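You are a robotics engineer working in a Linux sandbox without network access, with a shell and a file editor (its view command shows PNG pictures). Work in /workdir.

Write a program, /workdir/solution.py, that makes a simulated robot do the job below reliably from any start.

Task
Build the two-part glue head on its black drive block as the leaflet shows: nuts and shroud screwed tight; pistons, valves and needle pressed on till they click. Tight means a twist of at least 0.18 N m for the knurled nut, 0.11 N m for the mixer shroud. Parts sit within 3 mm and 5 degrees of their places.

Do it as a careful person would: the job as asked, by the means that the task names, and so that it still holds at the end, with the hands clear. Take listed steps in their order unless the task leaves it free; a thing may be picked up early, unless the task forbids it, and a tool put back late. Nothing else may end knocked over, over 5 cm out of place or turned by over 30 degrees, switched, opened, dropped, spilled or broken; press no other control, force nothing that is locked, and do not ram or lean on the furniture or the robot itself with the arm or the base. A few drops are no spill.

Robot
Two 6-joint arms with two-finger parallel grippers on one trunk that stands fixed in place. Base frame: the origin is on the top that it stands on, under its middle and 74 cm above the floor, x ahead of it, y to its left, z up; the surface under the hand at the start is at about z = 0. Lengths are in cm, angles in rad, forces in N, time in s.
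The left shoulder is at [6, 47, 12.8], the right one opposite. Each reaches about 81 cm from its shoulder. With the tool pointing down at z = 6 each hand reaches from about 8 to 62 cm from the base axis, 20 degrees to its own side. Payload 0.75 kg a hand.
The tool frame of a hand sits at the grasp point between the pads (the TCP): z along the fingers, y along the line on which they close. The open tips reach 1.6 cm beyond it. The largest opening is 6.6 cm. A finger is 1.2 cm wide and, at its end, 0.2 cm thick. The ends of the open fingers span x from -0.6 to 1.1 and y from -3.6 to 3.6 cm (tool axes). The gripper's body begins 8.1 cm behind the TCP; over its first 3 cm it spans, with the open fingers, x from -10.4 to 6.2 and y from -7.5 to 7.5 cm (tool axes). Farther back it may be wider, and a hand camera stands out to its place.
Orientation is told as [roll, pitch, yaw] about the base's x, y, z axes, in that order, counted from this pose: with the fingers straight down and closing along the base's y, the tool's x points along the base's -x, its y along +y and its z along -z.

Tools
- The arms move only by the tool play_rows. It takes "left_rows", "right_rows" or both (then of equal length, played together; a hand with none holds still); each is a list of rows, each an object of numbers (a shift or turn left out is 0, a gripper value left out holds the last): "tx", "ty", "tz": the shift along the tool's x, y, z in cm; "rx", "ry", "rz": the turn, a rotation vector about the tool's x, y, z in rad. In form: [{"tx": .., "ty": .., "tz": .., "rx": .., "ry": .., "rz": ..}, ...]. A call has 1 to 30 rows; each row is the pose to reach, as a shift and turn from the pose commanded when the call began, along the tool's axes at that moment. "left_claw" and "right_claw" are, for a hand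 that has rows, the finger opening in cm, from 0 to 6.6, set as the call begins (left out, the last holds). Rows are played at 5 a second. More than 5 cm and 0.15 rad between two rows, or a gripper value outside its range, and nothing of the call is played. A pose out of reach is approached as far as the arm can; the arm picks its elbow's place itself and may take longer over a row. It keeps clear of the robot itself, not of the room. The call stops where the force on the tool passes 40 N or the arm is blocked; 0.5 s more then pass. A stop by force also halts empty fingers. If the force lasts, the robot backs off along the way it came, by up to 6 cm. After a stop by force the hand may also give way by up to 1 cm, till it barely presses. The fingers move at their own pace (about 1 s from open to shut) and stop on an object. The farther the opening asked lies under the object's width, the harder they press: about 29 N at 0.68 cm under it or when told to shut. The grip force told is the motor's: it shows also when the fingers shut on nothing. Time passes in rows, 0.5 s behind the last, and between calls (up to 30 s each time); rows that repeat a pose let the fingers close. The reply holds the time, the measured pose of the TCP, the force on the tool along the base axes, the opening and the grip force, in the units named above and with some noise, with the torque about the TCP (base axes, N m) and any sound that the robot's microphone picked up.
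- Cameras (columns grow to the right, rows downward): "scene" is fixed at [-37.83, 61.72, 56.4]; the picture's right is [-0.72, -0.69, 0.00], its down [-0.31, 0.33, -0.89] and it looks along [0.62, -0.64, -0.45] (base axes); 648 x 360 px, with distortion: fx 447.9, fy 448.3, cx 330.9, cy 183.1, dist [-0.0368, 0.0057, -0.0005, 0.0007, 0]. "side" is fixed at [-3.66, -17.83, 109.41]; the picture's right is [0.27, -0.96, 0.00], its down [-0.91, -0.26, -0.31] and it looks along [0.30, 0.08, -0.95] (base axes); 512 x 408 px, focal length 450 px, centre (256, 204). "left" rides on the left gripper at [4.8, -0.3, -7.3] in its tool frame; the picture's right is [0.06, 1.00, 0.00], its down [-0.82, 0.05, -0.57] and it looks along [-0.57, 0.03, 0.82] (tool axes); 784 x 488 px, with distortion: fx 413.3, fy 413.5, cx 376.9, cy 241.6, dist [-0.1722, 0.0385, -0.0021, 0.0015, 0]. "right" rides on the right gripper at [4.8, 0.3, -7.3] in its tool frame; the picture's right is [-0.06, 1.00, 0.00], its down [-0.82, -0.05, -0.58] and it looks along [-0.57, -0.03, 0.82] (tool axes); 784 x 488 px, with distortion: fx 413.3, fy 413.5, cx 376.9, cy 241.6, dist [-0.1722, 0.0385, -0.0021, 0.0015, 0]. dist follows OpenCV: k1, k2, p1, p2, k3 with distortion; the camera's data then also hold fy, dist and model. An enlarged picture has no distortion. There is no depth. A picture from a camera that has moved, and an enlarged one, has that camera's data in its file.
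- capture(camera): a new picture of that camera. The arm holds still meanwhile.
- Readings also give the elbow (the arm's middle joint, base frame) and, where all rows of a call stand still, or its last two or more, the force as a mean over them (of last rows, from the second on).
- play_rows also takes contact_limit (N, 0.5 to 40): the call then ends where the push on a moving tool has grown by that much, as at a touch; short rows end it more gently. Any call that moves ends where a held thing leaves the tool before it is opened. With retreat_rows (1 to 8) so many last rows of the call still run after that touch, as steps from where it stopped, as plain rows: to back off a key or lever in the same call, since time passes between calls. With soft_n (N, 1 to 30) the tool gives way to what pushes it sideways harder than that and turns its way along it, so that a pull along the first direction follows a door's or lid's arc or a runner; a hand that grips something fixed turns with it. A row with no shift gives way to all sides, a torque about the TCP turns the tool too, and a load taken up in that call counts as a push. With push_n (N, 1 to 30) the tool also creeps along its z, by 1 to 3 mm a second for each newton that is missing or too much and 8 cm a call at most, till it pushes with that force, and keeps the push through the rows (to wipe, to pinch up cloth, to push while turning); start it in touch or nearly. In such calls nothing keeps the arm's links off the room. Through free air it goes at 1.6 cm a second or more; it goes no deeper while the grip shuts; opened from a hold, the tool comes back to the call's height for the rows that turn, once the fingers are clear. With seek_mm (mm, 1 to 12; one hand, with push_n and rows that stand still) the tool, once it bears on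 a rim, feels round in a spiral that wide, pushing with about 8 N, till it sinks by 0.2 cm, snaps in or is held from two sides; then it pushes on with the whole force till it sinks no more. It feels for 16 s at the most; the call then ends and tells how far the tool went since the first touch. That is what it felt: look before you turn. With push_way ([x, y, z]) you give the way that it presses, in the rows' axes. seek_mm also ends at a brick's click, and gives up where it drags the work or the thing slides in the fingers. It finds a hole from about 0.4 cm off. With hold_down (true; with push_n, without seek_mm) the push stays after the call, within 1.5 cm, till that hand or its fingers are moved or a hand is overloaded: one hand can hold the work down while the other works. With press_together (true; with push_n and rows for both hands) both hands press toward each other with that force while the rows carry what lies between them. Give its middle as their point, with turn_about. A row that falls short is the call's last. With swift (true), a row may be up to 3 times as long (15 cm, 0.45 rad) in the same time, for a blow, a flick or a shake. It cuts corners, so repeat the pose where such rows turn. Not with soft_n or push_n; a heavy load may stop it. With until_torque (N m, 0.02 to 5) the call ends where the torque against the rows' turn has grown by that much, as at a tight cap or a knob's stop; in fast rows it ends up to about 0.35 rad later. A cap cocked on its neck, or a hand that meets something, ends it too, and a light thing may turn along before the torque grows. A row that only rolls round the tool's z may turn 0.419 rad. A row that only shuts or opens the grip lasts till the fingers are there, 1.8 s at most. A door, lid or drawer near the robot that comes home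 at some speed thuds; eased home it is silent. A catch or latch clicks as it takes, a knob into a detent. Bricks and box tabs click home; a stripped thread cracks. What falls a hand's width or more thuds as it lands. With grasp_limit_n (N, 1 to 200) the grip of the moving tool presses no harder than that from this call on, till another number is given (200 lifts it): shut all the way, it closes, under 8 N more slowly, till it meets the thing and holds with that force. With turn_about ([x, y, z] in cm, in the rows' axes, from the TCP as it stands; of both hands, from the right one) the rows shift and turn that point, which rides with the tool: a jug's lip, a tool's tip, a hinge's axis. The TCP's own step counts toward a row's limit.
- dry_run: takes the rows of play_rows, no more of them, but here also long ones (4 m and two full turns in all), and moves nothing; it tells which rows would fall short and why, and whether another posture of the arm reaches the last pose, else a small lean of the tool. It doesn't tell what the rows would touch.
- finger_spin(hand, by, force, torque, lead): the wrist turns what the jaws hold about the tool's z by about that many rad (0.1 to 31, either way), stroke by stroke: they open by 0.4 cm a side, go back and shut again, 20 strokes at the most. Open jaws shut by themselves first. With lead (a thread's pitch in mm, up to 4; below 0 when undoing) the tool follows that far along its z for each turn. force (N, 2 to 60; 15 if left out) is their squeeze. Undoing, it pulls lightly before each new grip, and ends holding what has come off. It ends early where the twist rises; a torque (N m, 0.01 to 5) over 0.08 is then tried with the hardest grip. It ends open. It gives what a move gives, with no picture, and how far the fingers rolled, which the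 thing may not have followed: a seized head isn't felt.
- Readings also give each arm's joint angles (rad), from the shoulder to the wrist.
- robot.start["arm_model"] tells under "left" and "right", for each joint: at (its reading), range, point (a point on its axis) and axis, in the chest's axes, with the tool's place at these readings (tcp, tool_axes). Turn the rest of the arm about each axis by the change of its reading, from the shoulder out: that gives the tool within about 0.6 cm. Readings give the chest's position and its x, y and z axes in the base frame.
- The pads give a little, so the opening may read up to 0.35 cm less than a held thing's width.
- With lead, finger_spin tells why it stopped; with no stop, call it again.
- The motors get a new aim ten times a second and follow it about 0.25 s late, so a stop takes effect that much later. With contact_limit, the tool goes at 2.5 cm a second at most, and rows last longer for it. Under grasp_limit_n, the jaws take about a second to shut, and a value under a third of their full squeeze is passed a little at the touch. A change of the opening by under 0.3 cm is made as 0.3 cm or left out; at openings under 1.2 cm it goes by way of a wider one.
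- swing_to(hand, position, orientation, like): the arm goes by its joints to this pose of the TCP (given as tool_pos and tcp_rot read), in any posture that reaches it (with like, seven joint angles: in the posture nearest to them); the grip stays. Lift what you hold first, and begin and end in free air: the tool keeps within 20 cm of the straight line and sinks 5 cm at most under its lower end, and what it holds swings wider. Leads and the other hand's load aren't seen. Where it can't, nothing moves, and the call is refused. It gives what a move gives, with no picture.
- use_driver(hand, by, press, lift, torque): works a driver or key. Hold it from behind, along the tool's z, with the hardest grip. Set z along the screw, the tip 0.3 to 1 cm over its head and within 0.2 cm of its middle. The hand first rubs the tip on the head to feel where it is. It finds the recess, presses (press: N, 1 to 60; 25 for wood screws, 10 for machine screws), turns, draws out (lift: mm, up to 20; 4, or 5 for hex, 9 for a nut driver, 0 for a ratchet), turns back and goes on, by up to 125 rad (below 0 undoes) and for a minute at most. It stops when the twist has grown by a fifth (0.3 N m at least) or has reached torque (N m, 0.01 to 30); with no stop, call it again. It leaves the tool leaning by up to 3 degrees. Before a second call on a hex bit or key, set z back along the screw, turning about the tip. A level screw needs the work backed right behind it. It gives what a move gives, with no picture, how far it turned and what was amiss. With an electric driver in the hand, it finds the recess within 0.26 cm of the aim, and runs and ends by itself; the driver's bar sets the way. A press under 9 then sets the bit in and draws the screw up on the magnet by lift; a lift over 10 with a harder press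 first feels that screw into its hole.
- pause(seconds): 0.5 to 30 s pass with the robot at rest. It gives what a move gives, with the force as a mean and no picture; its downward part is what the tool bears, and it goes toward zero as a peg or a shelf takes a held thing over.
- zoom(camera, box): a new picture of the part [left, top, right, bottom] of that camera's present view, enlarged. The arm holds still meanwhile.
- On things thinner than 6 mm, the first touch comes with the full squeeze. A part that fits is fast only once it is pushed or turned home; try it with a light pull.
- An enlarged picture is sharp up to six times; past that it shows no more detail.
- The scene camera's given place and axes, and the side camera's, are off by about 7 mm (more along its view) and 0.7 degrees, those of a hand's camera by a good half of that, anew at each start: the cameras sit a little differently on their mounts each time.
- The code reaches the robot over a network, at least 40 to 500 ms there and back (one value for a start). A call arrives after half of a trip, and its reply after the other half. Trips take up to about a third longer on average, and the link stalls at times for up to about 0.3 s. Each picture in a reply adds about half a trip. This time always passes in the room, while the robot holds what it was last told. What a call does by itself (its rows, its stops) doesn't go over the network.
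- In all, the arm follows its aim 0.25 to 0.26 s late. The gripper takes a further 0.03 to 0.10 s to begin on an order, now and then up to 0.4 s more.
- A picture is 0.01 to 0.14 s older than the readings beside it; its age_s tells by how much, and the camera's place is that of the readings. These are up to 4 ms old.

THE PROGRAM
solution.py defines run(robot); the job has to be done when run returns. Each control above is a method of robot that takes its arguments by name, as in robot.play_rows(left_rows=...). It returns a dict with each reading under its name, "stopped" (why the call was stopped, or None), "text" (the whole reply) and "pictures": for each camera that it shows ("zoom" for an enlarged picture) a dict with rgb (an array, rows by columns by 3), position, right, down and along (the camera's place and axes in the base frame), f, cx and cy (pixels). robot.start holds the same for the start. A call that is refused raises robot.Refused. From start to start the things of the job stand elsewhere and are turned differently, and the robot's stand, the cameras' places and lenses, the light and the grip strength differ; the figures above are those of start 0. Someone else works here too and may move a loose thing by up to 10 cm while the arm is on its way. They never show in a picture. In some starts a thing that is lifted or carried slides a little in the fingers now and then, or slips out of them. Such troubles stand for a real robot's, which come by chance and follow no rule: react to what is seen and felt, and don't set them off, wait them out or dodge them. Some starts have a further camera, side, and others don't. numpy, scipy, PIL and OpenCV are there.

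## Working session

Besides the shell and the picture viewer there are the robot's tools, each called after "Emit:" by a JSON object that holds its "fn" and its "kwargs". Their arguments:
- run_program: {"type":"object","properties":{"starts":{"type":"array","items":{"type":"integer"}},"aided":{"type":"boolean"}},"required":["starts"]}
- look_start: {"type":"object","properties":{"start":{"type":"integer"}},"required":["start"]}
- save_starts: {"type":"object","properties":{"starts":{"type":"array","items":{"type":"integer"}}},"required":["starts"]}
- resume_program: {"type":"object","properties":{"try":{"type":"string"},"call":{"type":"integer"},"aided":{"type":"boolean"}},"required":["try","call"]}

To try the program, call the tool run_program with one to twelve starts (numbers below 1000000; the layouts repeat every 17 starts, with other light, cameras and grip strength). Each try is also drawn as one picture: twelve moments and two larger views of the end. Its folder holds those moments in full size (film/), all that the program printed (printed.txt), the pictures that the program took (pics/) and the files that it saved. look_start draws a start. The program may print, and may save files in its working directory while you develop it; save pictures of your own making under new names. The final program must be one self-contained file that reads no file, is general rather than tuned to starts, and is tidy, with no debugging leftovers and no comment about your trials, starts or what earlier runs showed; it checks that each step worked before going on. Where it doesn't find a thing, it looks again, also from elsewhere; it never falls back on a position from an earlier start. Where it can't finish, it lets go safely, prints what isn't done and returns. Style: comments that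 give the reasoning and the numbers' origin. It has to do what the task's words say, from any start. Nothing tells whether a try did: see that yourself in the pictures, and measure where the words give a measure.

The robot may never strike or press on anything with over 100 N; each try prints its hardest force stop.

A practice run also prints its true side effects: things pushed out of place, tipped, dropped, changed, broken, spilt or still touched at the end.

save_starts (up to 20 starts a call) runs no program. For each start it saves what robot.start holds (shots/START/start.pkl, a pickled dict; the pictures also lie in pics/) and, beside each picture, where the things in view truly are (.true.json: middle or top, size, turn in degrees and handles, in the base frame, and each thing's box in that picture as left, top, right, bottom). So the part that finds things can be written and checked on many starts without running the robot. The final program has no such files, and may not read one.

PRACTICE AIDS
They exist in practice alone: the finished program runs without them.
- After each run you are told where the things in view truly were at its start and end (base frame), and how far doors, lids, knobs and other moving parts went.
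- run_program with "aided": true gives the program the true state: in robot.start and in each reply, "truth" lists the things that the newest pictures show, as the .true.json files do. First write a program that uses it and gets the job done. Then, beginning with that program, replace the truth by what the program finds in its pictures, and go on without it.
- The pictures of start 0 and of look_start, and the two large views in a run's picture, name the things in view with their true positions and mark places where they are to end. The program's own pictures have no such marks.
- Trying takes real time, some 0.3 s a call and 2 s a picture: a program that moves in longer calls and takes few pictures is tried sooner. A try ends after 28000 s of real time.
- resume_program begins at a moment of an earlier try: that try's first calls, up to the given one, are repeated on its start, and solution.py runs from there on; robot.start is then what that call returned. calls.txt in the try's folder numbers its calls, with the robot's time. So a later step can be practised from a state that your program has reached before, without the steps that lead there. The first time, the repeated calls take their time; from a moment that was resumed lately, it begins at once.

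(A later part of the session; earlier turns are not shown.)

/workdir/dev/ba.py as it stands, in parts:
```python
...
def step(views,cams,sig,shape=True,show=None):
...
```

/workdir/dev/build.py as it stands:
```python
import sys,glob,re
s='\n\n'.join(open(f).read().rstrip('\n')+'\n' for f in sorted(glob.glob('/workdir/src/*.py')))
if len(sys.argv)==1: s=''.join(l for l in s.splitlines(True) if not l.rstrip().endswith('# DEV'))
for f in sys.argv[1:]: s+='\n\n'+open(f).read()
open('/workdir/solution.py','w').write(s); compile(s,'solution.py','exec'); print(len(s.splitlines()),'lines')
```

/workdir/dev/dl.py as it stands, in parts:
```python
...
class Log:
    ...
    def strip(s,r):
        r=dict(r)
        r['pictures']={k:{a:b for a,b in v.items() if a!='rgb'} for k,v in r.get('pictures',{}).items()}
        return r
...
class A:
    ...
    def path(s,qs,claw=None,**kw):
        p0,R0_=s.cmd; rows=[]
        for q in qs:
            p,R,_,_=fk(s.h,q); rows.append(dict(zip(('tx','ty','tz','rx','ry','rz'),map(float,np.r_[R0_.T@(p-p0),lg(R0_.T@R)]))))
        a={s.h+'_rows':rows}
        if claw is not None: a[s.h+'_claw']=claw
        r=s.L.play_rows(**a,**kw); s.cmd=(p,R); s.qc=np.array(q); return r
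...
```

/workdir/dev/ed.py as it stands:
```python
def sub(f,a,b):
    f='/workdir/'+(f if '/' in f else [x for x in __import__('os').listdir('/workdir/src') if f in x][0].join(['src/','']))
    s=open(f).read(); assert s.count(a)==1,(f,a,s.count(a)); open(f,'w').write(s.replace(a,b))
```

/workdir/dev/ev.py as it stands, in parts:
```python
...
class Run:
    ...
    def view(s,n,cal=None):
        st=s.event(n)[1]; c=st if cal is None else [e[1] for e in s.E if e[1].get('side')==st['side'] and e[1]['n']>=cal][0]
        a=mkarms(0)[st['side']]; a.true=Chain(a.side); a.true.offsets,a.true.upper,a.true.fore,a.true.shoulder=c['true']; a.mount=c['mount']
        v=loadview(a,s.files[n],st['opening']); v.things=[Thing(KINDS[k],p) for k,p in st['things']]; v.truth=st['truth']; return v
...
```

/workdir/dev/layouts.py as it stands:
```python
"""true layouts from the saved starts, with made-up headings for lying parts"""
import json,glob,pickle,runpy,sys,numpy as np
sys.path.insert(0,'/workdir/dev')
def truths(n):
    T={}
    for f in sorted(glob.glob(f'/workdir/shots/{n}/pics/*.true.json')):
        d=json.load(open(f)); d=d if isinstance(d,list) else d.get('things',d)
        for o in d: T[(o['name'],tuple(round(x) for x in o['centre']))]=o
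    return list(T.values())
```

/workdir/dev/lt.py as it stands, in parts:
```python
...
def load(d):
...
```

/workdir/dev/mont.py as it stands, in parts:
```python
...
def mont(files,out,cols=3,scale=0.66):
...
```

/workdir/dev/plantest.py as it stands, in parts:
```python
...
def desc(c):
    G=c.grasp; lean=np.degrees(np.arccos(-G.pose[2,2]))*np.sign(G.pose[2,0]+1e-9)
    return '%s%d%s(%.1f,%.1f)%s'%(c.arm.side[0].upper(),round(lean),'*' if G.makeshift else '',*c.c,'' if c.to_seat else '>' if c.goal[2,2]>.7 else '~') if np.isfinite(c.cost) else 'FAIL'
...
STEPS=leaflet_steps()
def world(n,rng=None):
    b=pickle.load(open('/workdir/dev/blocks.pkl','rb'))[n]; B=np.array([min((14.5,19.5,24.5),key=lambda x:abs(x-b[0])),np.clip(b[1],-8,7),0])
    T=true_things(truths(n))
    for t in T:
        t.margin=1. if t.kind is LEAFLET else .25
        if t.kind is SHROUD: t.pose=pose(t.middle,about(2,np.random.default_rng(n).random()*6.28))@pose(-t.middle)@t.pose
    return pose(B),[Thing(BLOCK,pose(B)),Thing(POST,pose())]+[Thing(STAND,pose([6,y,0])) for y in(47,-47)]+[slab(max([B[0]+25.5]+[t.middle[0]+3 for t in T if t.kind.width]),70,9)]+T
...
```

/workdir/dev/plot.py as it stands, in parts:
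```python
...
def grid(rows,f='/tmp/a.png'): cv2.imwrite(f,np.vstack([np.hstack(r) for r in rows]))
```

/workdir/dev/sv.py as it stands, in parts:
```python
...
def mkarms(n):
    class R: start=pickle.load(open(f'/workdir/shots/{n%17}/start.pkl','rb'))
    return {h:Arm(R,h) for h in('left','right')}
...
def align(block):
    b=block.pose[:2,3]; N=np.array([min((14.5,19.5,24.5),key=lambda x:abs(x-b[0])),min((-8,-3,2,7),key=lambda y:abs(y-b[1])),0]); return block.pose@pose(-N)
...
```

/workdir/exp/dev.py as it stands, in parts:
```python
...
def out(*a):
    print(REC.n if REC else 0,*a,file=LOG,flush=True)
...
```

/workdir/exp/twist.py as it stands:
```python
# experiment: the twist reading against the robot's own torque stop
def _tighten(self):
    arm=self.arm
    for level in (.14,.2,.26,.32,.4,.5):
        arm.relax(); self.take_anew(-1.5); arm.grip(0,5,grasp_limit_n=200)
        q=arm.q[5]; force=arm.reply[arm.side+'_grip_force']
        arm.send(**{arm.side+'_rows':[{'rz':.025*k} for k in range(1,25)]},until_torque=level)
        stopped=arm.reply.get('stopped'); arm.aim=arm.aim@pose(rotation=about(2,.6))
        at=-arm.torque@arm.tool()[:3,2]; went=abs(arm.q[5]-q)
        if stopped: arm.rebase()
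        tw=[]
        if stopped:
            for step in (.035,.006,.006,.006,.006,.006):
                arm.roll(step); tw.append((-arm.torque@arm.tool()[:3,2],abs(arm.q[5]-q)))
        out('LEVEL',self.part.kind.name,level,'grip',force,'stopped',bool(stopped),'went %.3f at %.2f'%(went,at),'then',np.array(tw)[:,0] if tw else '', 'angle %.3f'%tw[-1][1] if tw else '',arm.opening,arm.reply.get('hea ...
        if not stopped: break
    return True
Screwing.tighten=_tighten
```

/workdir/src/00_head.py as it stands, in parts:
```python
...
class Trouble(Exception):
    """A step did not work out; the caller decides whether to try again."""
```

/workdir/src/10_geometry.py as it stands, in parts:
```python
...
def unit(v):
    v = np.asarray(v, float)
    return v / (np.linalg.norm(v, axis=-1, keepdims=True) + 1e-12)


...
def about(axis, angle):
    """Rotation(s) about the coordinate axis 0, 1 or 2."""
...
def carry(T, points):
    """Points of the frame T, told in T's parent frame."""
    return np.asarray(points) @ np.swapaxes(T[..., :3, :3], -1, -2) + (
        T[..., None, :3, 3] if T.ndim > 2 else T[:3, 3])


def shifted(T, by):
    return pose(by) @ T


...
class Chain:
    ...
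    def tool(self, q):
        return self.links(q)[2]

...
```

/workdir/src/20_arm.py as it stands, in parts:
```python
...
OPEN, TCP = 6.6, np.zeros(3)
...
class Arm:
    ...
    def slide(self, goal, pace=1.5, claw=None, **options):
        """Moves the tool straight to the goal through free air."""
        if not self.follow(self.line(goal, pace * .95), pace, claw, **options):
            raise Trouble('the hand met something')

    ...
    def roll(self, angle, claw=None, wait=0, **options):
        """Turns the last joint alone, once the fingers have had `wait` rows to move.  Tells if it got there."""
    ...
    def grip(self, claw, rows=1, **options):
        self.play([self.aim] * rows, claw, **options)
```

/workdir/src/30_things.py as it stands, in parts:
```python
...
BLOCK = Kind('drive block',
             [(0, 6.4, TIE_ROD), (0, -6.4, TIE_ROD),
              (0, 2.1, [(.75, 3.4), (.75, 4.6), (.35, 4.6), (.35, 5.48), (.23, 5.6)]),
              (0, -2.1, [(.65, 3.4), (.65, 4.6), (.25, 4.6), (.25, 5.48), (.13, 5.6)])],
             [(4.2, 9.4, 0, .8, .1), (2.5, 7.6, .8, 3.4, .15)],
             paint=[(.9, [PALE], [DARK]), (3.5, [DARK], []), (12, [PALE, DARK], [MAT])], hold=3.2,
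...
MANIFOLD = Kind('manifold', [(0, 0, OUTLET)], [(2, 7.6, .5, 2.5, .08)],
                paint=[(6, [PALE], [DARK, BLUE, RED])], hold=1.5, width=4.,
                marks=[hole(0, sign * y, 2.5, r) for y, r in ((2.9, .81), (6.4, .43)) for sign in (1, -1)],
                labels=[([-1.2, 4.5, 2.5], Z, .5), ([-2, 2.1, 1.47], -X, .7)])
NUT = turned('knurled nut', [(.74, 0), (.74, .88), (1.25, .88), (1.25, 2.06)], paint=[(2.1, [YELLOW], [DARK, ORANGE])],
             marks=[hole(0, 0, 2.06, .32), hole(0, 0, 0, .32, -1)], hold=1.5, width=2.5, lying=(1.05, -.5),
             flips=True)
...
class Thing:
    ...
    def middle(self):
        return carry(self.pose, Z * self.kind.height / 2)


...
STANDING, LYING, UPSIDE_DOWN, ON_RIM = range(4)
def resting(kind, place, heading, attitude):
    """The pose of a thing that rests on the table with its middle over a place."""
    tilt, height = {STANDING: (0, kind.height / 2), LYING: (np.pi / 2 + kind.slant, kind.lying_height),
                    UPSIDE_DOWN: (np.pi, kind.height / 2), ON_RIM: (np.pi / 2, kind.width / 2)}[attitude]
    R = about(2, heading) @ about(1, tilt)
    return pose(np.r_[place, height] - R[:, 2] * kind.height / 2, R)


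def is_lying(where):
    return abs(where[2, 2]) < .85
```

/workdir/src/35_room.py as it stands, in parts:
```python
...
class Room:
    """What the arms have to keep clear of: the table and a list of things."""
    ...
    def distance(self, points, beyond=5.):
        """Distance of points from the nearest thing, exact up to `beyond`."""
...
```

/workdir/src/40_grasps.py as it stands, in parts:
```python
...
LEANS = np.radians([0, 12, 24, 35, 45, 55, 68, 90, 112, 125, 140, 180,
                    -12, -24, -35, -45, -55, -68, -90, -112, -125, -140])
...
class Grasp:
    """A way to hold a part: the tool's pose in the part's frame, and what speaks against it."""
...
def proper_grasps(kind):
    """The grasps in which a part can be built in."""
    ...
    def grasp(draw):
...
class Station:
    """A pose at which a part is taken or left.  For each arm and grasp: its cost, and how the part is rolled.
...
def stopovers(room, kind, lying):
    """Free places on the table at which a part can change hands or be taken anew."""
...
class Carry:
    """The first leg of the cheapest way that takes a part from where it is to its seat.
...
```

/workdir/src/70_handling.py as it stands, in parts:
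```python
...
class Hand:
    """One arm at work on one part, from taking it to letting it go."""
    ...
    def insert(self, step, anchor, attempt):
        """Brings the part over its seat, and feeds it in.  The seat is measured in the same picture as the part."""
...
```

View /tmp/a.png

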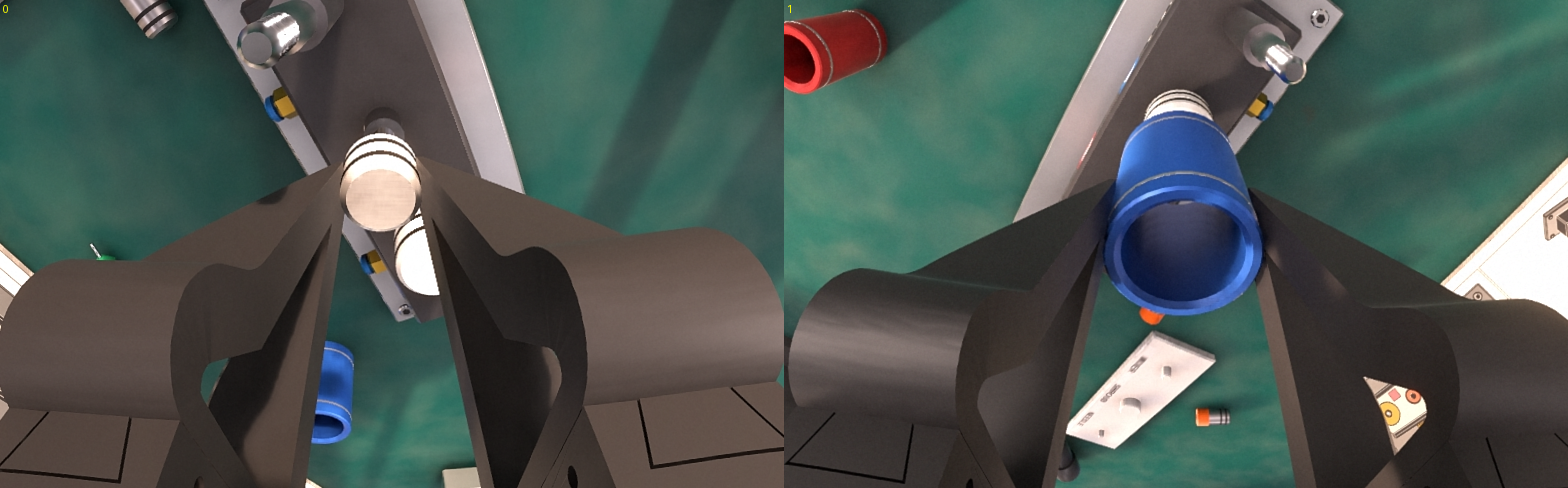

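Emit:
{"fn": "run_program", "kwargs": {"starts": [1,6,7,15], "aided": true}}

```text
start 1: the program ran to its end; ended at 1104 s after 610 calls; force stops 0; side effects: none; picture: runs/038_start1/film.png
truly, at the start (base frame, cm): resin barrel middle [24.3, 27.1, 2.5], turned 97.0 degrees; hardener barrel middle [27.6, -9.9, 2.5], turned -47.0 degrees; manifold middle [36.1, 24.6, 3.0], turned -119.0 degrees; mixer tube middle [16.4, 0.7, 3.4], turned 49.0 degrees; large piston middle [37.3, 3.2, 0.9], turned 49.0 degrees; small piston middle [21.5, -24.3, 0.9], turned -148.0 degrees; knurled nut middle [13.5, 18.4, 1.1], turned 78.0 degrees; check valve middle [37.5, -28.0, 0.7], turned -54.0 degrees; knurled nut middle [13.3, -29.0, 1.1], turned -14.0 degrees; check valve middle [9.0, 2.0, 0.7], turned 77.0 degrees; mixer shroud middle [21.8, -13.3, 1.4], turned 55.0 degrees; dosing needle middle [39.3, 9.0, 0.6], turned -179.0 degrees; push fitting middle [57.1, -45.4, 1.8], turned -92.0 degrees; push fitting middle [57.1, -40.3, 1.8], turned -89.0 degrees; leaflet middle [54.3, 7.5, 13.3], turned -94.0 degrees; push fitting middle [57.1, -35.3, 1.8], turned -94.0 degrees
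truly, at the end (base frame, cm): resin barrel middle [24.5, 9.1, 5.9], turned 87.0 degrees; hardener barrel middle [24.5, 4.9, 5.9], turned 171.0 degrees; manifold middle [24.5, 7.0, 10.9], turned -90.0 degrees; mixer tube middle [24.5, 7.0, 16.4], turned 128.0 degrees; large piston middle [24.5, 9.1, 5.5], turned 49.0 degrees; small piston middle [24.5, 4.9, 5.5], turned -138.0 degrees; knurled nut middle [24.5, 13.4, 11.5], turned -27.0 degrees; check valve middle [24.5, 4.1, 10.7], turned -109.0 degrees; knurled nut middle [24.5, 0.6, 11.5], turned -59.0 degrees; check valve middle [24.5, 9.9, 10.7], turned -92.0 degrees; mixer shroud middle [24.5, 7.0, 15.0], turned -5.0 degrees; dosing needle middle [24.5, 7.0, 20.3], turned 24.0 degrees; push fitting middle [57.1, -40.3, 1.8], turned -89.0 degrees; push fitting middle [57.1, -45.4, 1.8], turned -92.0 degrees; push fitting middle [57.1, -35.3, 1.8], turned -94.0 degrees; peg board middle [35.0, -14.5, 0.9], turned -90.0 degrees
done 12 calls 610 cpu 65

start 6: the program ran to its end; ended at 594 s after 362 calls; force stops 0; side effects: none; picture: runs/038_start6/film.png
truly, at the start (base frame, cm): resin barrel middle [15.7, 25.0, 2.5], turned -27.0 degrees; hardener barrel middle [37.7, -26.2, 2.5], turned 15.0 degrees; manifold middle [32.0, 20.5, 3.0], turned -111.0 degrees; mixer tube middle [32.2, 1.2, 3.4], turned -9.0 degrees; large piston middle [11.5, 17.3, 0.9], turned -115.0 degrees; small piston middle [8.8, -2.2, 0.9], turned 152.0 degrees; knurled nut middle [15.0, 7.9, 1.1], turned 82.0 degrees; check valve middle [27.9, -12.3, 0.7], turned -141.0 degrees; knurled nut middle [26.7, -44.5, 1.1], turned 102.0 degrees; check valve middle [35.9, -7.6, 0.7], turned -40.0 degrees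; mixer shroud middle [33.8, -17.3, 1.4], turned 93.0 degrees; dosing needle middle [27.4, 3.8, 0.6], turned -154.0 degrees; leaflet middle [53.0, -5.0, 13.3], turned -90.0 degrees; peg board middle [30.0, -29.5, 0.9], turned -90.0 degrees; parts box middle [56.7, 33.3, 2.3], turned -87.0 degrees; parts box middle [57.1, 44.8, 2.3], turned -90.0 degrees
truly, at the end (base frame, cm): resin barrel middle [19.5, -5.9, 5.9], turned 118.0 degrees; hardener barrel middle [19.5, -10.1, 5.9], turned 49.0 degrees; manifold middle [19.5, -8.0, 10.9], turned -90.0 degrees; mixer tube middle [32.2, 1.2, 3.4], turned -9.0 degrees; large piston middle [19.5, -5.9, 5.5], turned 3.0 degrees; small piston middle [19.5, -10.1, 5.5], turned -174.0 degrees; knurled nut middle [19.5, -1.6, 11.5], turned 23.0 degrees; check valve middle [27.9, -12.3, 0.7], turned -141.0 degrees; knurled nut middle [28.7, -50.3, 1.1], turned -88.0 degrees; check valve middle [35.9, -7.6, 0.7], turned -40.0 degrees; mixer shroud middle [33.8, -17.3, 1.4], turned 93.0 degrees; dosing needle middle [27.4, 3.8, 0.6], turned -154.0 degrees; peg board middle [30.0, -29.5, 0.9], turned -90.0 degrees; push fitting middle [52.1, -50.3, 1.8], turned -94.0 degrees; push fitting middle [52.1, -55.3, 1.8], turned -89.0 degrees; push fitting middle [55.8, -49.8, 1.8], turned -85.0 degrees
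Stopped: knurled nut: no hand can take it.
Not done: knurled nut, check valve, check valve, mixer tube, mixer shroud, dosing needle
done 6 calls 362 cpu 85 312:the hand was stopped on its |313:it slipped out of the finger|317:no hand can take it|323:no hand can take it|327:no hand can take it|333:no hand can take it|339:no hand can take it|345:no hand can take it|351:no hand can take it|355:no hand can take it|361:no hand can take it

start 7: the program ran to its end; ended at 1098 s after 622 calls; force stops 0; side effects: none; picture: runs/038_start7/film.png
truly, at the start (base frame, cm): resin barrel middle [27.4, 24.4, 2.5], turned -67.0 degrees; hardener barrel middle [42.4, -27.3, 2.5], turned 55.0 degrees; manifold middle [25.8, 12.2, 3.0], turned 104.0 degrees; mixer tube middle [22.7, -11.6, 3.4], turned -126.0 degrees; large piston middle [21.3, 35.4, 0.9], turned -171.0 degrees; small piston middle [10.9, 11.8, 0.9], turned -35.0 degrees; knurled nut middle [6.1, 26.6, 1.1], turned 77.0 degrees; check valve middle [28.2, 0.5, 0.7], turned 102.0 degrees; knurled nut middle [35.9, -24.9, 1.1], turned -14.0 degrees; check valve middle [22.6, -38.5, 0.7], turned 124.0 degrees; mixer shroud middle [23.1, -28.1, 1.4], turned 170.0 degrees; dosing needle middle [7.2, -31.1, 0.6], turned 61.0 degrees; leaflet middle [50.4, 1.3, 13.3], turned -96.0 degrees; peg board middle [30.0, -19.5, 0.9], turned -90.0 degrees
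truly, at the end (base frame, cm): resin barrel middle [19.5, 4.1, 5.9], turned -60.0 degrees; hardener barrel middle [19.5, -0.2, 5.9], turned 158.0 degrees; manifold middle [19.5, 2.0, 10.9], turned -90.0 degrees; mixer tube middle [19.5, 2.0, 16.4], turned -137.0 degrees; large piston middle [19.5, 4.1, 5.5], turned 167.0 degrees; small piston middle [19.5, -0.1, 5.5], turned -24.0 degrees; knurled nut middle [19.5, 8.4, 11.5], turned 0.0 degrees; check valve middle [19.5, 4.9, 10.7], turned -110.0 degrees; knurled nut middle [19.5, -4.4, 11.5], turned -11.0 degrees; check valve middle [19.5, -0.9, 10.7], turned 23.0 degrees; mixer shroud middle [19.5, 2.0, 15.0], turned -19.0 degrees; dosing needle middle [19.5, 2.0, 20.3], turned -38.0 degrees; push fitting middle [52.1, -40.3, 1.8], turned -94.0 degrees; push fitting middle [52.1, -45.3, 1.8], turned -89.0 degrees; push fitting middle [52.1, -50.4, 1.8], turned -92.0 degrees; peg board middle [30.0, -19.5, 0.9], turned -90.0 degrees
done 12 calls 622 cpu 66

start 15: the program ran to its end; ended at 1064 s after 625 calls; force stops 0; side effects: none; picture: runs/038_start15/film.png
truly, at the start (base frame, cm): resin barrel middle [31.5, 15.0, 2.5], turned -67.0 degrees; hardener barrel middle [35.9, -6.5, 2.5], turned 169.0 degrees; manifold middle [15.2, 6.6, 3.0], turned -97.0 degrees; mixer tube middle [41.6, -17.1, 3.4], turned 142.0 degrees; large piston middle [35.2, 20.4, 0.9], turned -178.0 degrees; small piston middle [37.8, 5.6, 0.9], turned -81.0 degrees; knurled nut middle [11.4, 27.7, 1.1], turned 133.0 degrees; check valve middle [18.2, -6.1, 0.7], turned 45.0 degrees; knurled nut middle [27.4, -17.5, 1.1], turned -42.0 degrees; check valve middle [36.9, -11.7, 0.7], turned -106.0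 degrees; mixer shroud middle [26.5, -27.1, 1.4], turned 34.0 degrees; dosing needle middle [20.1, -16.3, 0.6], turned 137.0 degrees; leaflet middle [53.4, 7.7, 13.3], turned -85.0 degrees; peg board middle [35.0, -24.5, 0.9], turned -90.0 degrees
truly, at the end (base frame, cm): resin barrel middle [24.5, -0.9, 5.9], turned -87.0 degrees; hardener barrel middle [24.5, -5.1, 5.9], turned 172.0 degrees; manifold middle [24.5, -3.0, 10.9], turned -90.0 degrees; mixer tube middle [24.5, -3.0, 16.4], turned 167.0 degrees; large piston middle [24.5, -0.9, 5.5], turned 156.0 degrees; small piston middle [24.5, -5.1, 5.5], turned -104.0 degrees; knurled nut middle [24.5, 3.4, 11.5], turned 101.0 degrees; check valve middle [24.5, -0.1, 10.7], turned 83.0 degrees; knurled nut middle [24.5, -9.4, 11.5], turned -72.0 degrees; check valve middle [24.5, -5.9, 10.7], turned 111.0 degrees; mixer shroud middle [24.5, -3.0, 15.0], turned -51.0 degrees; dosing needle middle [24.5, -3.0, 20.3], turned -22.0 degrees; peg board middle [35.0, -24.5, 0.9], turned -90.0 degrees; push fitting middle [57.1, -45.3, 1.8], turned -94.0 degrees; push fitting middle [57.1, -50.3, 1.8], turned -89.0 degrees; spare fitting bin middle [59.0, -50.0, 3.5], turned -88.0 degrees
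done 12 calls 625 cpu 80
```

```bash
cd /workdir; cp dev/final_v1.py solution.py; for d in runs/038_start*; do echo $d; grep "LEVEL\|crack\|TROUBLE" $d/log.txt | sed 's/  */ /g; s/\b0\././g' | cut -c1-170; done
```

```text
runs/038_start1
240 LEVEL knurled nut .14 grip 33.6 stopped True went .089 at -.05 then [.26 .16 .18 .23 .2 .23] angle .129 2.5 None
250 LEVEL knurled nut .2 grip 33.4 stopped True went .078 at .01 then [.19 .28 .26 .2 .27 .3 ] angle .105 2.46 None
260 LEVEL knurled nut .26 grip 32.9 stopped True went .045 at -.02 then [.28 .22 .31 .33 .3 .39] angle .071 2.42 None
270 LEVEL knurled nut .32 grip 33.1 stopped True went .108 at -.09 then [.23 .2 .24 .24 .29 .31] angle .128 2.42 None
274 LEVEL knurled nut .4 grip 33.1 stopped False went .552 at .29 then 2.4 None
333 LEVEL knurled nut .14 grip 33.2 stopped True went .260 at -.03 then [.21 .24 .19 .22 .2 .25] angle .294 2.42 None
343 LEVEL knurled nut .2 grip 32.6 stopped True went .037 at -.10 then [.19 .25 .23 .22 .29 .2 ] angle .056 2.5 None
353 LEVEL knurled nut .26 grip 32.6 stopped True went .412 at -.07 then [.25 .2 .29 .3 .28 .31] angle .435 2.42 None
363 LEVEL knurled nut .32 grip 33.1 stopped True went .049 at -.04 then [.23 .28 .23 .32 .29 .4 ] angle .067 2.47 None
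367 LEVEL knurled nut .4 grip 33.0 stopped False went .569 at .24 then 2.34 None
561 LEVEL mixer shroud .14 grip 32.8 stopped True went .048 at -.10 then [.18 .24 .22 .22 .22 .24] angle .079 2.03 None
571 LEVEL mixer shroud .2 grip 33.1 stopped True went .221 at -.16 then [.18 .26 .24 .35 .34 .36] angle .233 2.04 None
581 LEVEL mixer shroud .26 grip 33.1 stopped True went .257 at .02 then [.28 .34 .34 .37 .41 .37] angle .271 2.04 None
585 LEVEL mixer shroud .32 grip 32.8 stopped False went .569 at .26 then 2.0 None
runs/038_start15
285 LEVEL knurled nut .14 grip 32.8 stopped True went .054 at -.16 then [.18 .2 .2 .18 .15 .23] angle .082 2.44 None
295 LEVEL knurled nut .2 grip 33.2 stopped True went .157 at -.03 then [.23 .25 .24 .23 .26 .28] angle .188 2.44 None
305 LEVEL knurled nut .26 grip 32.8 stopped True went .292 at -.19 then [.05 .11 .21 .19 .28 .28] angle .302 2.44 None
315 LEVEL knurled nut .32 grip 33.0 stopped True went .374 at .01 then [.21 .31 .28 .39 .35 .36] angle .394 2.44 None
319 LEVEL knurled nut .4 grip 33.1 stopped False went .556 at .42 then 2.48 None
376 LEVEL knurled nut .14 grip 32.7 stopped True went .045 at -.11 then [.24 .22 .24 .24 .2 .22] angle .073 2.48 None
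386 LEVEL knurled nut .2 grip 33.0 stopped True went .024 at -.01 then [.21 .28 .31 .23 .31 .3 ] angle .056 2.52 None
396 LEVEL knurled nut .26 grip 32.8 stopped True went .452 at -.09 then [.22 .2 .3 .24 .3 .34] angle .469 2.44 None
406 LEVEL knurled nut .32 grip 32.7 stopped True went .040 at -.03 then [.21 .28 .33 .38 .37 .33] angle .059 2.44 None
410 LEVEL knurled nut .4 grip 32.7 stopped False went .573 at .25 then 2.33 None
575 LEVEL mixer shroud .14 grip 33.2 stopped True went .141 at -.07 then [.17 .18 .17 .24 .24 .24] angle .167 2.04 None
585 LEVEL mixer shroud .2 grip 32.5 stopped True went .234 at -.10 then [.11 .24 .27 .29 .34 .33] angle .251 2.04 None
595 LEVEL mixer shroud .26 grip 33.1 stopped True went .267 at .01 then [.28 .28 .38 .35 .34 .35] angle .288 2.04 None
599 LEVEL mixer shroud .32 grip 33.1 stopped False went .574 at .20 then 2.0 None
runs/038_start6
262 LEVEL knurled nut .14 grip 32.8 stopped True went .040 at -.17 then [.12 .1 .19 .18 .17 .23] angle .059 2.48 None
272 LEVEL knurled nut .2 grip 32.8 stopped True went .064 at -.06 then [.19 .26 .31 .27 .24 .28] angle .089 2.48 None
287 LEVEL knurled nut .26 grip 32.9 stopped True went .049 at -.03 then [.31 .27 .3 .26 .33 .31] angle .071 2.48 None
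297 LEVEL knurled nut .32 grip 32.7 stopped True went .073 at -.02 then [.22 .3 .31 .33 .37 .38] angle .091 2.46 None
301 LEVEL knurled nut .4 grip 33.0 stopped False went .548 at .38 then 2.4 None
312 TROUBLE Trouble('the hand was stopped on its way')
313 TROUBLE Lost('it slipped out of the fingers')
317 TROUBLE Lost('no hand can take it')
323 TROUBLE Lost('no hand can take it')
327 TROUBLE Lost('no hand can take it')
333 TROUBLE Lost('no hand can take it')
339 TROUBLE Lost('no hand can take it')
345 TROUBLE Lost('no hand can take it')
351 TROUBLE Lost('no hand can take it')
355 TROUBLE Lost('no hand can take it')
361 TROUBLE Lost('no hand can take it')
runs/038_start7
254 LEVEL knurled nut .14 grip 32.6 stopped True went .150 at -.00 then [.2 .22 .18 .21 .19 .19] angle .194 2.43 None
265 LEVEL knurled nut .2 grip 32.6 stopped True went .440 at -.05 then [.2 .24 .26 .31 .3 .33] angle .465 2.43 None
275 LEVEL knurled nut .26 grip 33.1 stopped True went .045 at -.01 then [.25 .2 .32 .28 .28 .34] angle .062 2.45 None
286 LEVEL knurled nut .32 grip 33.0 stopped True went .052 at .00 then [.24 .26 .31 .31 .34 .33] angle .072 2.43 None
290 LEVEL knurled nut .4 grip 33.2 stopped False went .573 at .17 then 2.35 None
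347 LEVEL knurled nut .14 grip 32.8 stopped True went .033 at -.07 then [.2 .16 .2 .21 .18 .21] angle .059 2.48 None
357 LEVEL knurled nut .2 grip 32.7 stopped True went .054 at .01 then [.22 .24 .29 .23 .27 .31] angle .080 2.47 None
367 LEVEL knurled nut .26 grip 32.8 stopped True went .047 at -.08 then [.23 .28 .31 .3 .27 .28] angle .068 2.43 None
377 LEVEL knurled nut .32 grip 33.4 stopped True went .098 at -.01 then [.23 .26 .22 .26 .33 .28] angle .118 2.43 None
381 LEVEL knurled nut .4 grip 33.3 stopped False went .558 at .33 then 2.4 None
568 LEVEL mixer shroud .14 grip 32.7 stopped True went .138 at -.08 then [.12 .12 .22 .19 .17 .16] angle .167 2.02 None
578 LEVEL mixer shroud .2 grip 33.0 stopped True went .357 at -.08 then [.14 .24 .33 .27 .32 .31] angle .370 2.02 None
588 LEVEL mixer shroud .26 grip 33.1 stopped True went .393 at -.01 then [.2 .33 .34 .35 .37 .35] angle .414 2.04 None
592 LEVEL mixer shroud .32 grip 33.1 stopped False went .572 at .24 then 2.06 None
```

```bash
cd /workdir; awk '$1+0>=300 && $1+0<=330' runs/038_start6/log.txt | sed 's/  */ /g' | cut -c1-170; cd dev; cat > t6.py <<'EOF'
from ev import *
r=Run('038_start6')
pics=[e[1]['n'] for e in r.E if e[0]=='picture' and e[1]['n']>312][:4]
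ims=[]
for n in pics:
    v=r.view(n); block=[t for t in v.things if t.kind is BLOCK][0]; A=align(block)
    o=[o for o in v.truth if o['name']=='knurled nut' and o['centre'][1]<-20]
    print(n,[(carry(A,x['centre']),x['tilt'],x['yaw']) for x in o])
    ims.append(v.raw)
mont(ims,'/tmp/a.png',2,.8)
import glob
G=[]
for d in sorted(glob.glob('/workdir/runs/03[1-8]_start*')):
    try: E,calls=pickle.load(open(d+'/events.pkl','rb'))
    except Exception: continue
    G.append(np.percentile([max(c[2].get('left_grip_force',0),c[2].get('right_grip_force',0)) for c in calls],97))
print(np.sort(G).round(0))
EOF
OMP_NUM_THREADS=1 python3 t6.py
```

```text
301 LEVEL knurled nut 0.4 grip 33.0 stopped False went 0.548 at 0.38 then 2.4 None
304 DONE knurled nut 493.6
304 PLAN knurled nut [ 26.97 -44.37 1.03] right lean 0 cost 1.1 (0.5 0.6) seat
306 before q 0.73 a 44 [-0.01 -0. -0.02] [-0. 0. -0.] err [-0.06 0.05 -0.09] tilt 0/0 
310 gripped 2.46 [0.09 0.03 0.04] B -2
312 ! stopped in row 4 (right hand): the held thing left the tool; the commanded pose is now the measured one
312 TROUBLE Trouble('the hand was stopped on its way')
313 TROUBLE Lost('it slipped out of the fingers')
313 find knurled nut 
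315 find knurled nut [ 28.72 -49.92] z1.0 c0.78 q0.67 s1.06; [ 28.67 -49.93] z1.0 c0.71 q0.65 s1.01
317 find knurled nut [ 28.9 -50.15] z-1.0 c0.89 q0.64 s1.00; [ 28.73 -50.01] z1.0 c0.77 q0.57 s0.95
317 PLAN knurled nut [ 28.9 -50.15 1.02] right lean 180 cost inf (1.7 1.7) ('lay', array([ 28.9 , -50.15]))
317 TROUBLE Lost('no hand can take it')
317 find knurled nut 
319 find knurled nut [ 28.99 -50.04] z1.0 c0.82 q0.74 s1.15; [ 28.93 -50.09] z-1.0 c0.82 q0.70 s1.03
321 find knurled nut [ 29. -50.03] z1.0 c0.89 q0.71 s1.16; [ 28.94 -50.09] z-1.0 c0.88 q0.71 s1.07
321 PLAN knurled nut [ 29. -50.03 1.01] right lean 0 cost 1.8 (0.6 0.7) seat
323 FLIPPED 0.3103099121970015 0.6968853814609807
323 before q 0.70 a 64 [-0.01 -0.11 -0.01] [ 0. -0. 0.] err [-0.02 0.08 -0.1 ] tilt 180/180 
323 PLAN knurled nut [ 28.99 -50.13 1. ] right lean 180 cost inf (2.2 2.2) ('lay', array([ 28.99, -50.13]))
323 TROUBLE Lost('no hand can take it')
323 find knurled nut 
325 find knurled nut [ 28.89 -50.01] z1.0 c0.84 q0.64 s1.06; [ 28.93 -50.16] z-1.0 c0.84 q0.63 s0.98
327 find knurled nut [ 28.93 -50.15] z-1.0 c0.89 q0.70 s1.06; [ 28.96 -50.03] z1.0 c0.90 q0.60 s1.05
327 PLAN knurled nut [ 28.93 -50.15 1.02] right lean 180 cost inf (2.3 2.3) ('lay', array([ 28.93, -50.15]))
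327 TROUBLE Lost('no hand can take it')
327 find knurled nut 
329 find knurled nut [ 29.01 -50.04] z1.0 c0.82 q0.73 s1.14; [ 28.94 -50.13] z-1.0 c0.82 q0.73 s1.06
315 [(array([ 29.01, -50.22,   1.1 ]), 180, -88.0)]
317 [(array([ 29.01, -50.22,   1.1 ]), 180, -88.0)]
319 [(array([ 29.01, -50.22,   1.1 ]), 180, -88.0)]
321 [(array([ 29.01, -50.22,   1.1 ]), 180, -88.0)]
[ 0.  0. 29. 29. 30. 30. 30. 31. 32. 33. 33. 33. 33. 33. 33. 33. 33. 33. 33. 33. 33. 33. 33. 33. 33. 33. 33. 33. 33. 33. 33. 33. 33. 33. 33. 33. 33. 33. 33. 33. 33. 33. 33. 33. 33. 33. 33. 33. 33.
 34. 34. 34. 34. 34. 34. 34. 34. 34. 34. 34. 34. 34. 34. 34.]
```

```bash
cd /workdir/dev; cat > e6.py <<'EOF'
import sys; sys.path.insert(0,'/workdir/dev')
from ed import sub
sub('40_grasps','''    return [resting(kind, grid[i, :2], heading, lying) for i in best if spare[i] > 1.5
''','''    attitude = STANDING if not lying else ON_RIM if kind is NUT else LYING   # halfway between upside down and upright
    return [resting(kind, grid[i, :2], heading, attitude) for i in best if spare[i] > 1.5
''')
sub('75_screwing','''        """Small turns, each of which adds some 0.04 N m.  One reading is noisy, so two have to agree."""
        arm = self.arm
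''','''        """Small turns, each of which adds some 0.04 N m, till the mean of the last readings is surely enough.

        Readings hold 0.04 N m of the joint's own friction and scatter by 0.036.  The pads slip on the part,
        at about 0.35, before its thread would strip.
        """
        arm, enough = self.arm, self.step.torque + .04
''')
sub('75_screwing','''            arm.roll(.06 if twists[-1] < self.step.torque else .01)
''','''            arm.roll(.06 if twists[-1] < enough + .07 else .01)
''')
sub('75_screwing','''            if np.mean(twists[-2:]) > self.step.torque:
''','''            if any(np.mean(twists[-count:]) > enough + 3.3 * .036 / count ** .5 for count in range(2, len(twists))):
''')
sub('80_job','''    """The torques lie well over those asked for, as their reading is noisy."""
''','''    """The steps in the leaflet's order, with the large piston and the blue barrel on side A."""
''')
sub('80_job','torque=.29','torque=.18')
sub('80_job','torque=.19','torque=.11')
sub('80_job','turn_at, to this torque.','turn_at, to at least this torque.')
EOF
python3 e6.py; cd ..; python3 dev/build.py exp/dev.py; cd dev; cat > falltest.py <<'EOF'
"""plans the way to the seat for parts that have fallen anywhere, in any attitude: falltest.py SEED COUNT [kind]"""
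from plantest import *
rng=np.random.default_rng(int(sys.argv[1]))
for trial in range(int(sys.argv[2])):
    n=int(rng.integers(17)); arms=list(mkarms(n).values()); B,things=world(n); P={}
    for s in STEPS: P[s]=max((t for t in things if t.kind is s.kind and t not in P.values()),key=lambda t:t.middle[1])
    opts=[(i,a) for i,s in enumerate(STEPS) for a in [LYING]+[UPSIDE_DOWN]*s.kind.flips+[ON_RIM]*(s.kind is NUT) if len(sys.argv)<4 or sys.argv[3] in s.kind.name]
    i,att=opts[(trial+int(sys.argv[1])*7)%len(opts)]; s=STEPS[i]; p=P[s]
    for o in STEPS[:i]: P[o].pose=B@o.seat
    room=Room([t for t in things if t is not p])
    for _ in range(200):
        w=rng.random()**2; xy=(p.middle*(1-w)+B[:3,3]*w)[:2]+rng.normal(0,5,2)
        where=resting(s.kind,xy,rng.random()*6.28,att)
        if xy[0]>0 and room.distance(carry(where,s.kind.rims[:,0])).min()>-.2: break
    p.pose=where; txt=''
    for k in range(5):
        c=Carry(arms,room,s.kind,p.pose,B@s.seat,s.entry+1.3); txt+=desc(c); near=room.distance(carry(where,s.kind.rims[:,0])).min(); p.pose=c.goal
        if c.to_seat or not np.isfinite(c.cost): break
    print(n,s.kind.name,'SLUR'[att],xy.round(0),'gap %.1f'%near,txt,flush=True)
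EOF
(OMP_NUM_THREADS=1 timeout 560 python3 falltest.py 1 110 > /tmp/f_a.txt 2>&1 & OMP_NUM_THREADS=1 timeout 560 python3 falltest.py 2 110 > /tmp/f_b.txt 2>&1; wait); wc -l /tmp/f_?.txt; grep -h "FAIL\|Error" /tmp/f_?.txt | sort -k2,4; echo; grep -h " U " /tmp/f_a.txt | sort -k2,3 | head -40 | cut -c1-150
```

```text
2147 lines
  110 /tmp/f_a.txt
  110 /tmp/f_b.txt
  220 total
11 check valve L [ 8. -1.] gap 1.3 FAIL
11 check valve L [10. -2.] gap 3.0 FAIL
2 check valve L [14.  7.] gap -0.1 FAIL
1 check valve U [ 29. -21.] gap 5.0 FAIL
10 check valve U [36.  7.] gap 5.0 FAIL
11 check valve U [ 15. -19.] gap 4.2 FAIL
11 check valve U [ 17. -13.] gap 0.0 FAIL
12 check valve U [23. -2.] gap 0.0 FAIL
13 check valve U [ 14. -20.] gap 1.7 FAIL
13 check valve U [ 14. -20.] gap 2.1 FAIL
13 check valve U [29. 16.] gap 5.0 FAIL
14 check valve U [  7. -15.] gap 1.9 FAIL
16 check valve U [28. -9.] gap 0.0 FAIL
2 check valve U [ 28. -17.] gap 5.0 FAIL
3 check valve U [ 23. -16.] gap 2.7 FAIL
4 check valve U [ 43. -43.] gap 5.0 FAIL
4 check valve U [32.  0.] gap 2.8 FAIL
5 check valve U [9. 6.] gap 3.7 FAIL
6 check valve U [41. -7.] gap 0.6 FAIL
8 check valve U [29. -2.] gap 0.0 FAIL
8 check valve U [30.  0.] gap 0.5 FAIL
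8 check valve U [31.  3.] gap 1.2 FAIL
9 check valve U [ 15. -14.] gap 3.9 FAIL
9 check valve U [ 16. -20.] gap 4.7 FAIL
9 check valve U [10. -6.] gap 4.0 FAIL
14 dosing needle L [  9. -10.] gap 0.5 FAIL
16 knurled nut U [ 28. -10.] gap -0.2 FAIL
2 knurled nut U [14.  6.] gap 0.0 FAIL
16 manifold L [17. 20.] gap 5.0 FAIL
10 mixer shroud U [22.  1.] gap -0.2 FAIL
9 small piston U [14. -8.] gap 0.3 FAIL

10 check valve U [36.  7.] gap 5.0 FAIL
12 check valve U [23. -2.] gap 0.0 FAIL
13 check valve U [ 14. -20.] gap 1.7 FAIL
13 check valve U [29. 16.] gap 5.0 FAIL
2 check valve U [ 28. -17.] gap 5.0 FAIL
4 check valve U [ 43. -43.] gap 5.0 FAIL
6 check valve U [41. -7.] gap 0.6 FAIL
8 check valve U [29. -2.] gap 0.0 FAIL
8 check valve U [31.  3.] gap 1.2 FAIL
9 check valve U [10. -6.] gap 4.0 FAIL
11 knurled nut U [ 20. -48.] gap 2.2 R125(7.4,0.8)~R35(1.3,0.7)
13 knurled nut U [23. 11.] gap 0.0 L125(6.8,0.8)~L35(1.3,0.7)
13 knurled nut U [29. -4.] gap 0.0 R125(8.3,0.7)~R68(1.1,0.7)
13 knurled nut U [36. -7.] gap 5.0 L125(6.8,0.8)~L35(1.3,0.8)
15 knurled nut U [30. -3.] gap 0.0 R125(7.0,0.9)~R68(1.4,0.8)
16 knurled nut U [26. 21.] gap 5.0 L125(6.8,0.8)~L35(1.3,0.8)
4 knurled nut U [ 12. -14.] gap 5.0 R125(6.9,0.7)~R68(1.1,0.7)
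4 knurled nut U [23. 15.] gap 5.0 L125(6.8,0.8)~L35(1.3,0.8)
6 knurled nut U [11.  9.] gap 5.0 L125(6.8,0.8)~L35(1.3,0.8)
6 knurled nut U [13.  5.] gap 2.3 L125(6.8,0.8)~L35(1.3,0.8)
8 knurled nut U [ 11. -13.] gap 4.4 R125(6.9,0.7)~R68(1.1,0.7)
8 knurled nut U [ 4. 10.] gap 3.5 L125(6.8,0.8)~L35(1.3,0.8)
12 large piston U [26.  7.] gap 0.3 L125(4.4,0.8)~R55(0.9,1.0)
14 large piston U [12. 29.] gap 5.0 L125(4.4,0.7)~L35(1.1,1.4)
3 large piston U [30. -6.] gap -0.1 R125(4.4,0.7)~R35(1.1,1.0)
6 large piston U [16. 12.] gap 1.2 L125(4.4,0.7)~L35(1.1,1.2)
9 large piston U [28. 19.] gap 1.5 L125(4.6,0.7)~L35(1.1,1.0)
10 mixer shroud U [22.  1.] gap -0.2 FAIL
13 mixer shroud U [ 16. -33.] gap 5.0 R140(0.7,1.1)~R45(1.4,1.3)
15 mixer shroud U [ 24. -23.] gap 5.0 R140(0.7,1.1)~R45(1.4,1.3)
7 mixer shroud U [ 17. -15.] gap 5.0 R125(0.8,1.2)~L68(1.6,1.2)
7 mixer shroud U [ 20. -26.] gap 5.0 R125(0.8,1.2)~L68(1.6,1.2)
0 small piston U [ 31. -10.] gap 0.8 R125(4.4,1.2)~R35(1.3,1.0)
11 small piston U [36.  9.] gap 3.1 L125(4.4,1.2)~L35(1.3,1.2)
16 small piston U [ 25. -14.] gap 0.6 R125(4.5,1.2)~R45(1.3,1.2)
16 small piston U [ 28. -20.] gap 0.6 R125(4.6,1.2)~R45(1.3,1.2)
3 small piston U [31. -2.] gap 1.1 R125(4.4,1.2)~R35(1.3,1.0)
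```

```bash
cd /workdir/dev; cat > e7.py <<'EOF'
import sys; sys.path.insert(0,'/workdir/dev')
from ed import sub
sub('40_grasps','''def makeshift_grasps(arms, room, kind, where):
''','''def overturning_grasps(kind):
    """Grasps by the foot of a part that stands upside down, which only serve to lay it on its side."""
    return [Grasp(about(1, lean), .55, [.2, 0, 1.], kind.foot, 1, True) for lean in LEANS if 1.9 < abs(lean) < 2.5]


def makeshift_grasps(arms, room, kind, where):
''')
sub('40_grasps',"if is_lying(where) or not grasp.makeshift]","if not (grasp.makeshift and is_upright(where))]")
sub('40_grasps','''        grasps = proper_grasps(kind)
        start = Station(arms, room, grasps, kind, where, whim=whim)
''','''        grasps = proper_grasps(kind)
        if not is_lying(where) and not is_upright(where):
            grasps += overturning_grasps(kind)
        start = Station(arms, room, grasps, kind, where, whim=whim)
''')
sub('30_things','''def is_lying(where):
    return abs(where[2, 2]) < .85
''','''def is_lying(where):
    return abs(where[2, 2]) < .85


def is_upright(where):
    return where[2, 2] >= .85
''')
sub('70_handling','''        if plan.grasp.makeshift:   # the pads will square it up, and it is laid down that much turned
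''','''        if plan.grasp.makeshift and is_lying(plan.start):   # the pads square it up; it is laid down that much turned
''')
EOF
python3 e7.py; cd ..; python3 dev/build.py exp/dev.py; cd dev; grep -h manifold /tmp/f_?.txt;  (OMP_NUM_THREADS=1 timeout 560 python3 falltest.py 3 40 valve > /tmp/f_c.txt 2>&1 & OMP_NUM_THREADS=1 timeout 560 python3 falltest.py 4 30 nut > /tmp/f_d.txt 2>&1; wait); grep -h "FAIL\|Error" /tmp/f_[cd].txt; grep -h " U " /tmp/f_c.txt | head -8;  grep -h " U " /tmp/f_d.txt | head -6
```

```text
2158 lines
13 manifold L [25. 33.] gap 5.0 L55(1.2,1.7)>L0(0.6,0.7)
2 manifold L [25. 23.] gap 3.7 L35(0.6,0.2)>L0(0.6,0.8)
16 manifold L [13. 20.] gap 5.0 L35(0.8,0.2)>L0(0.6,0.8)
16 manifold L [17. 20.] gap 5.0 FAIL
12 manifold L [23. 24.] gap 1.2 L-45(0.4,0.4)>L0(0.5,1.0)
13 manifold L [35. 41.] gap 5.0 L45(1.4,0.2)>L0(0.5,0.7)
13 manifold L [32. 32.] gap 5.0 L35(0.7,0.2)>L0(0.6,0.7)
9 manifold L [33. 19.] gap 0.4 L35(0.6,0.3)>L12(0.6,0.7)
10 manifold L [28. 29.] gap 5.0 L35(0.7,0.2)>L0(0.6,0.7)
1 manifold L [40. 19.] gap 0.5 L45(1.3,0.2)>L0(0.6,0.7)
15 check valve U [14. -2.] gap 5.0 FAIL
15 check valve U [20. -5.] gap 0.0 FAIL
4 check valve U [ 28. -10.] gap -0.1 FAIL
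15 knurled nut U [20.  1.] gap 0.0 FAIL
12 knurled nut U [ 7. -3.] gap 0.4 FAIL
14 knurled nut U [ 41. -15.] gap 0.5 FAIL
13 check valve U [13.  5.] gap 5.0 L125*(0.7,6.3)~L35(2.1,0.3)>L0(0.3,0.8)
11 check valve U [ 20. -12.] gap 0.0 R125*(2.9,6.3)~R35(2.1,0.3)>R0(0.3,0.8)
4 check valve U [31.  0.] gap 1.0 L125*(0.6,6.3)~L35(2.1,0.3)>L0(0.3,0.8)
3 check valve U [ 39. -19.] gap 0.4 R125*(0.8,6.3)~R35(2.1,0.3)>R0(0.3,0.8)
15 check valve U [14. -2.] gap 5.0 FAIL
5 check valve U [ 26. -12.] gap 5.0 R125*(0.5,6.3)~R35(2.1,0.4)>L0(0.4,0.8)
0 check valve U [33. -3.] gap 3.4 L125*(0.6,6.3)~L35(2.1,0.3)>L0(0.3,0.8)
10 check valve U [25. -8.] gap 0.5 R125*(0.9,6.3)~R35(2.1,0.4)>L0(0.3,0.8)
12 knurled nut U [  6. -10.] gap 4.8 R125*(0.9,1.0)~R68(1.1,0.7)
13 knurled nut U [ 4. 17.] gap 5.0 L125*(0.8,0.9)~L35(1.3,0.7)
16 knurled nut U [ 22. -34.] gap 5.0 R125*(0.8,0.9)~R68(1.1,0.7)
15 knurled nut U [10. 17.] gap 5.0 L125*(0.8,0.9)~L35(1.3,0.7)
15 knurled nut U [20.  1.] gap 0.0 FAIL
11 knurled nut U [  2. -12.] gap 5.0 R125*(0.9,0.9)~R35(1.3,0.8)
```

```bash
cd /workdir/dev; cat > e8.py <<'EOF'
import sys; sys.path.insert(0,'/workdir/dev')
from ed import sub
sub('40_grasps','''def stopovers(room, kind, lying):
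    """Free places on the table at which a part can change hands or be taken anew."""
''','''def stopovers(room, kind, attitude):
    """Free places on the table at which a part can change hands or be taken anew."""
    lying = attitude in (LYING, ON_RIM)
''')
sub('40_grasps','''    attitude = STANDING if not lying else ON_RIM if kind is NUT else LYING   # halfway between upside down and upright
''','')
sub('40_grasps','''        if not is_lying(where) and not is_upright(where):
            grasps += overturning_grasps(kind)
''','''        layovers = [(None, 0), (STANDING, 4.)]
        if kind is not MANIFOLD or is_lying(where):
            layovers.append((ON_RIM if kind is NUT else LYING, 6.))
        if not is_lying(where) and not is_upright(where):
            grasps += overturning_grasps(kind)
            layovers.append((UPSIDE_DOWN, 6.))
''')
sub('40_grasps','''        for lying, toll in (None, 0), (False, 4.), (True, 6.):
            if lying is not None and not (lying and kind is MANIFOLD):
''','''        for attitude, toll in layovers:
            if attitude is not None:
''')
sub('40_grasps','stopovers(later or room, kind, lying)]','stopovers(later or room, kind, attitude)]')
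EOF
python3 e8.py; cd ..; cat > exp/drop.py <<'EOF'
# experiment: lets parts fall early in their first carry, to try the recovery
_take=Hand.take; _DROPPED=set(); _DICE=None
def _dropping(self):
    global _DICE
    if _DICE is None: _DICE=np.random.default_rng(int(os.getcwd().split('start')[-1]))
    if not _take(self): return False
    if self.part in _DROPPED: return True
    _DROPPED.add(self.part)
    if _DICE.random()<.6:
        arm=self.arm; to=self.plan.goal[:3,3]-arm.tool()[:3,3]; to=unit(to*[1,1,0])*min(_DICE.random()*5,max(np.hypot(*to[:2])-14,0))
        arm.slide(shifted(arm.tool(),Z*_DICE.random()*4),2)
        try: arm.slide(shifted(arm.tool(),to+2*Z),2,min(arm.opening+1,OPEN))
        except Trouble: pass
        arm.grip(0,5); out('DROP',self.part.kind.name,arm.tool()[:3,3],arm.opening)
        raise Trouble('dropped')
    return True
Hand.take=_dropping
_log=log
def log(what,*a):
    n=len(SUMMARY); _log(what,*a)
    if len(SUMMARY)>n and 'slipped out' in SUMMARY[-1]: SUMMARY.pop()
EOF
python3 dev/build.py exp/dev.py exp/drop.py; cd dev; (OMP_NUM_THREADS=1 timeout 500 python3 falltest.py 3 40 valve > /tmp/f_c.txt 2>&1 & (OMP_NUM_THREADS=1 timeout 300 python3 falltest.py 4 30 nut;  OMP_NUM_THREADS=1 timeout 200 python3 falltest.py 5 30 manifold) > /tmp/f_d.txt 2>&1; wait); wc -l /tmp/f_[cd].txt; grep -h "FAIL\|Error" /tmp/f_[cd].txt; grep -h "valve U" /tmp/f_c.txt | sed -n '5p'
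```

```text
2185 lines
  40 /tmp/f_c.txt
  60 /tmp/f_d.txt
 100 total
15 check valve U [14. -2.] gap 5.0 FAIL
15 check valve U [20. -5.] gap 0.0 FAIL
4 check valve U [ 28. -10.] gap -0.1 FAIL
15 knurled nut U [20.  1.] gap 0.0 FAIL
12 knurled nut U [ 7. -3.] gap 0.4 FAIL
14 knurled nut U [ 41. -15.] gap 0.5 FAIL
15 manifold L [14.  1.] gap 1.7 FAIL
14 manifold L [ 10. -16.] gap -0.1 FAIL
14 manifold L [24. -2.] gap 2.5 FAIL
15 manifold L [9. 3.] gap 0.6 FAIL
2 manifold L [30.  9.] gap 2.3 FAIL
5 manifold L [33. 28.] gap -0.1 FAIL
15 check valve U [14. -2.] gap 5.0 FAIL
```

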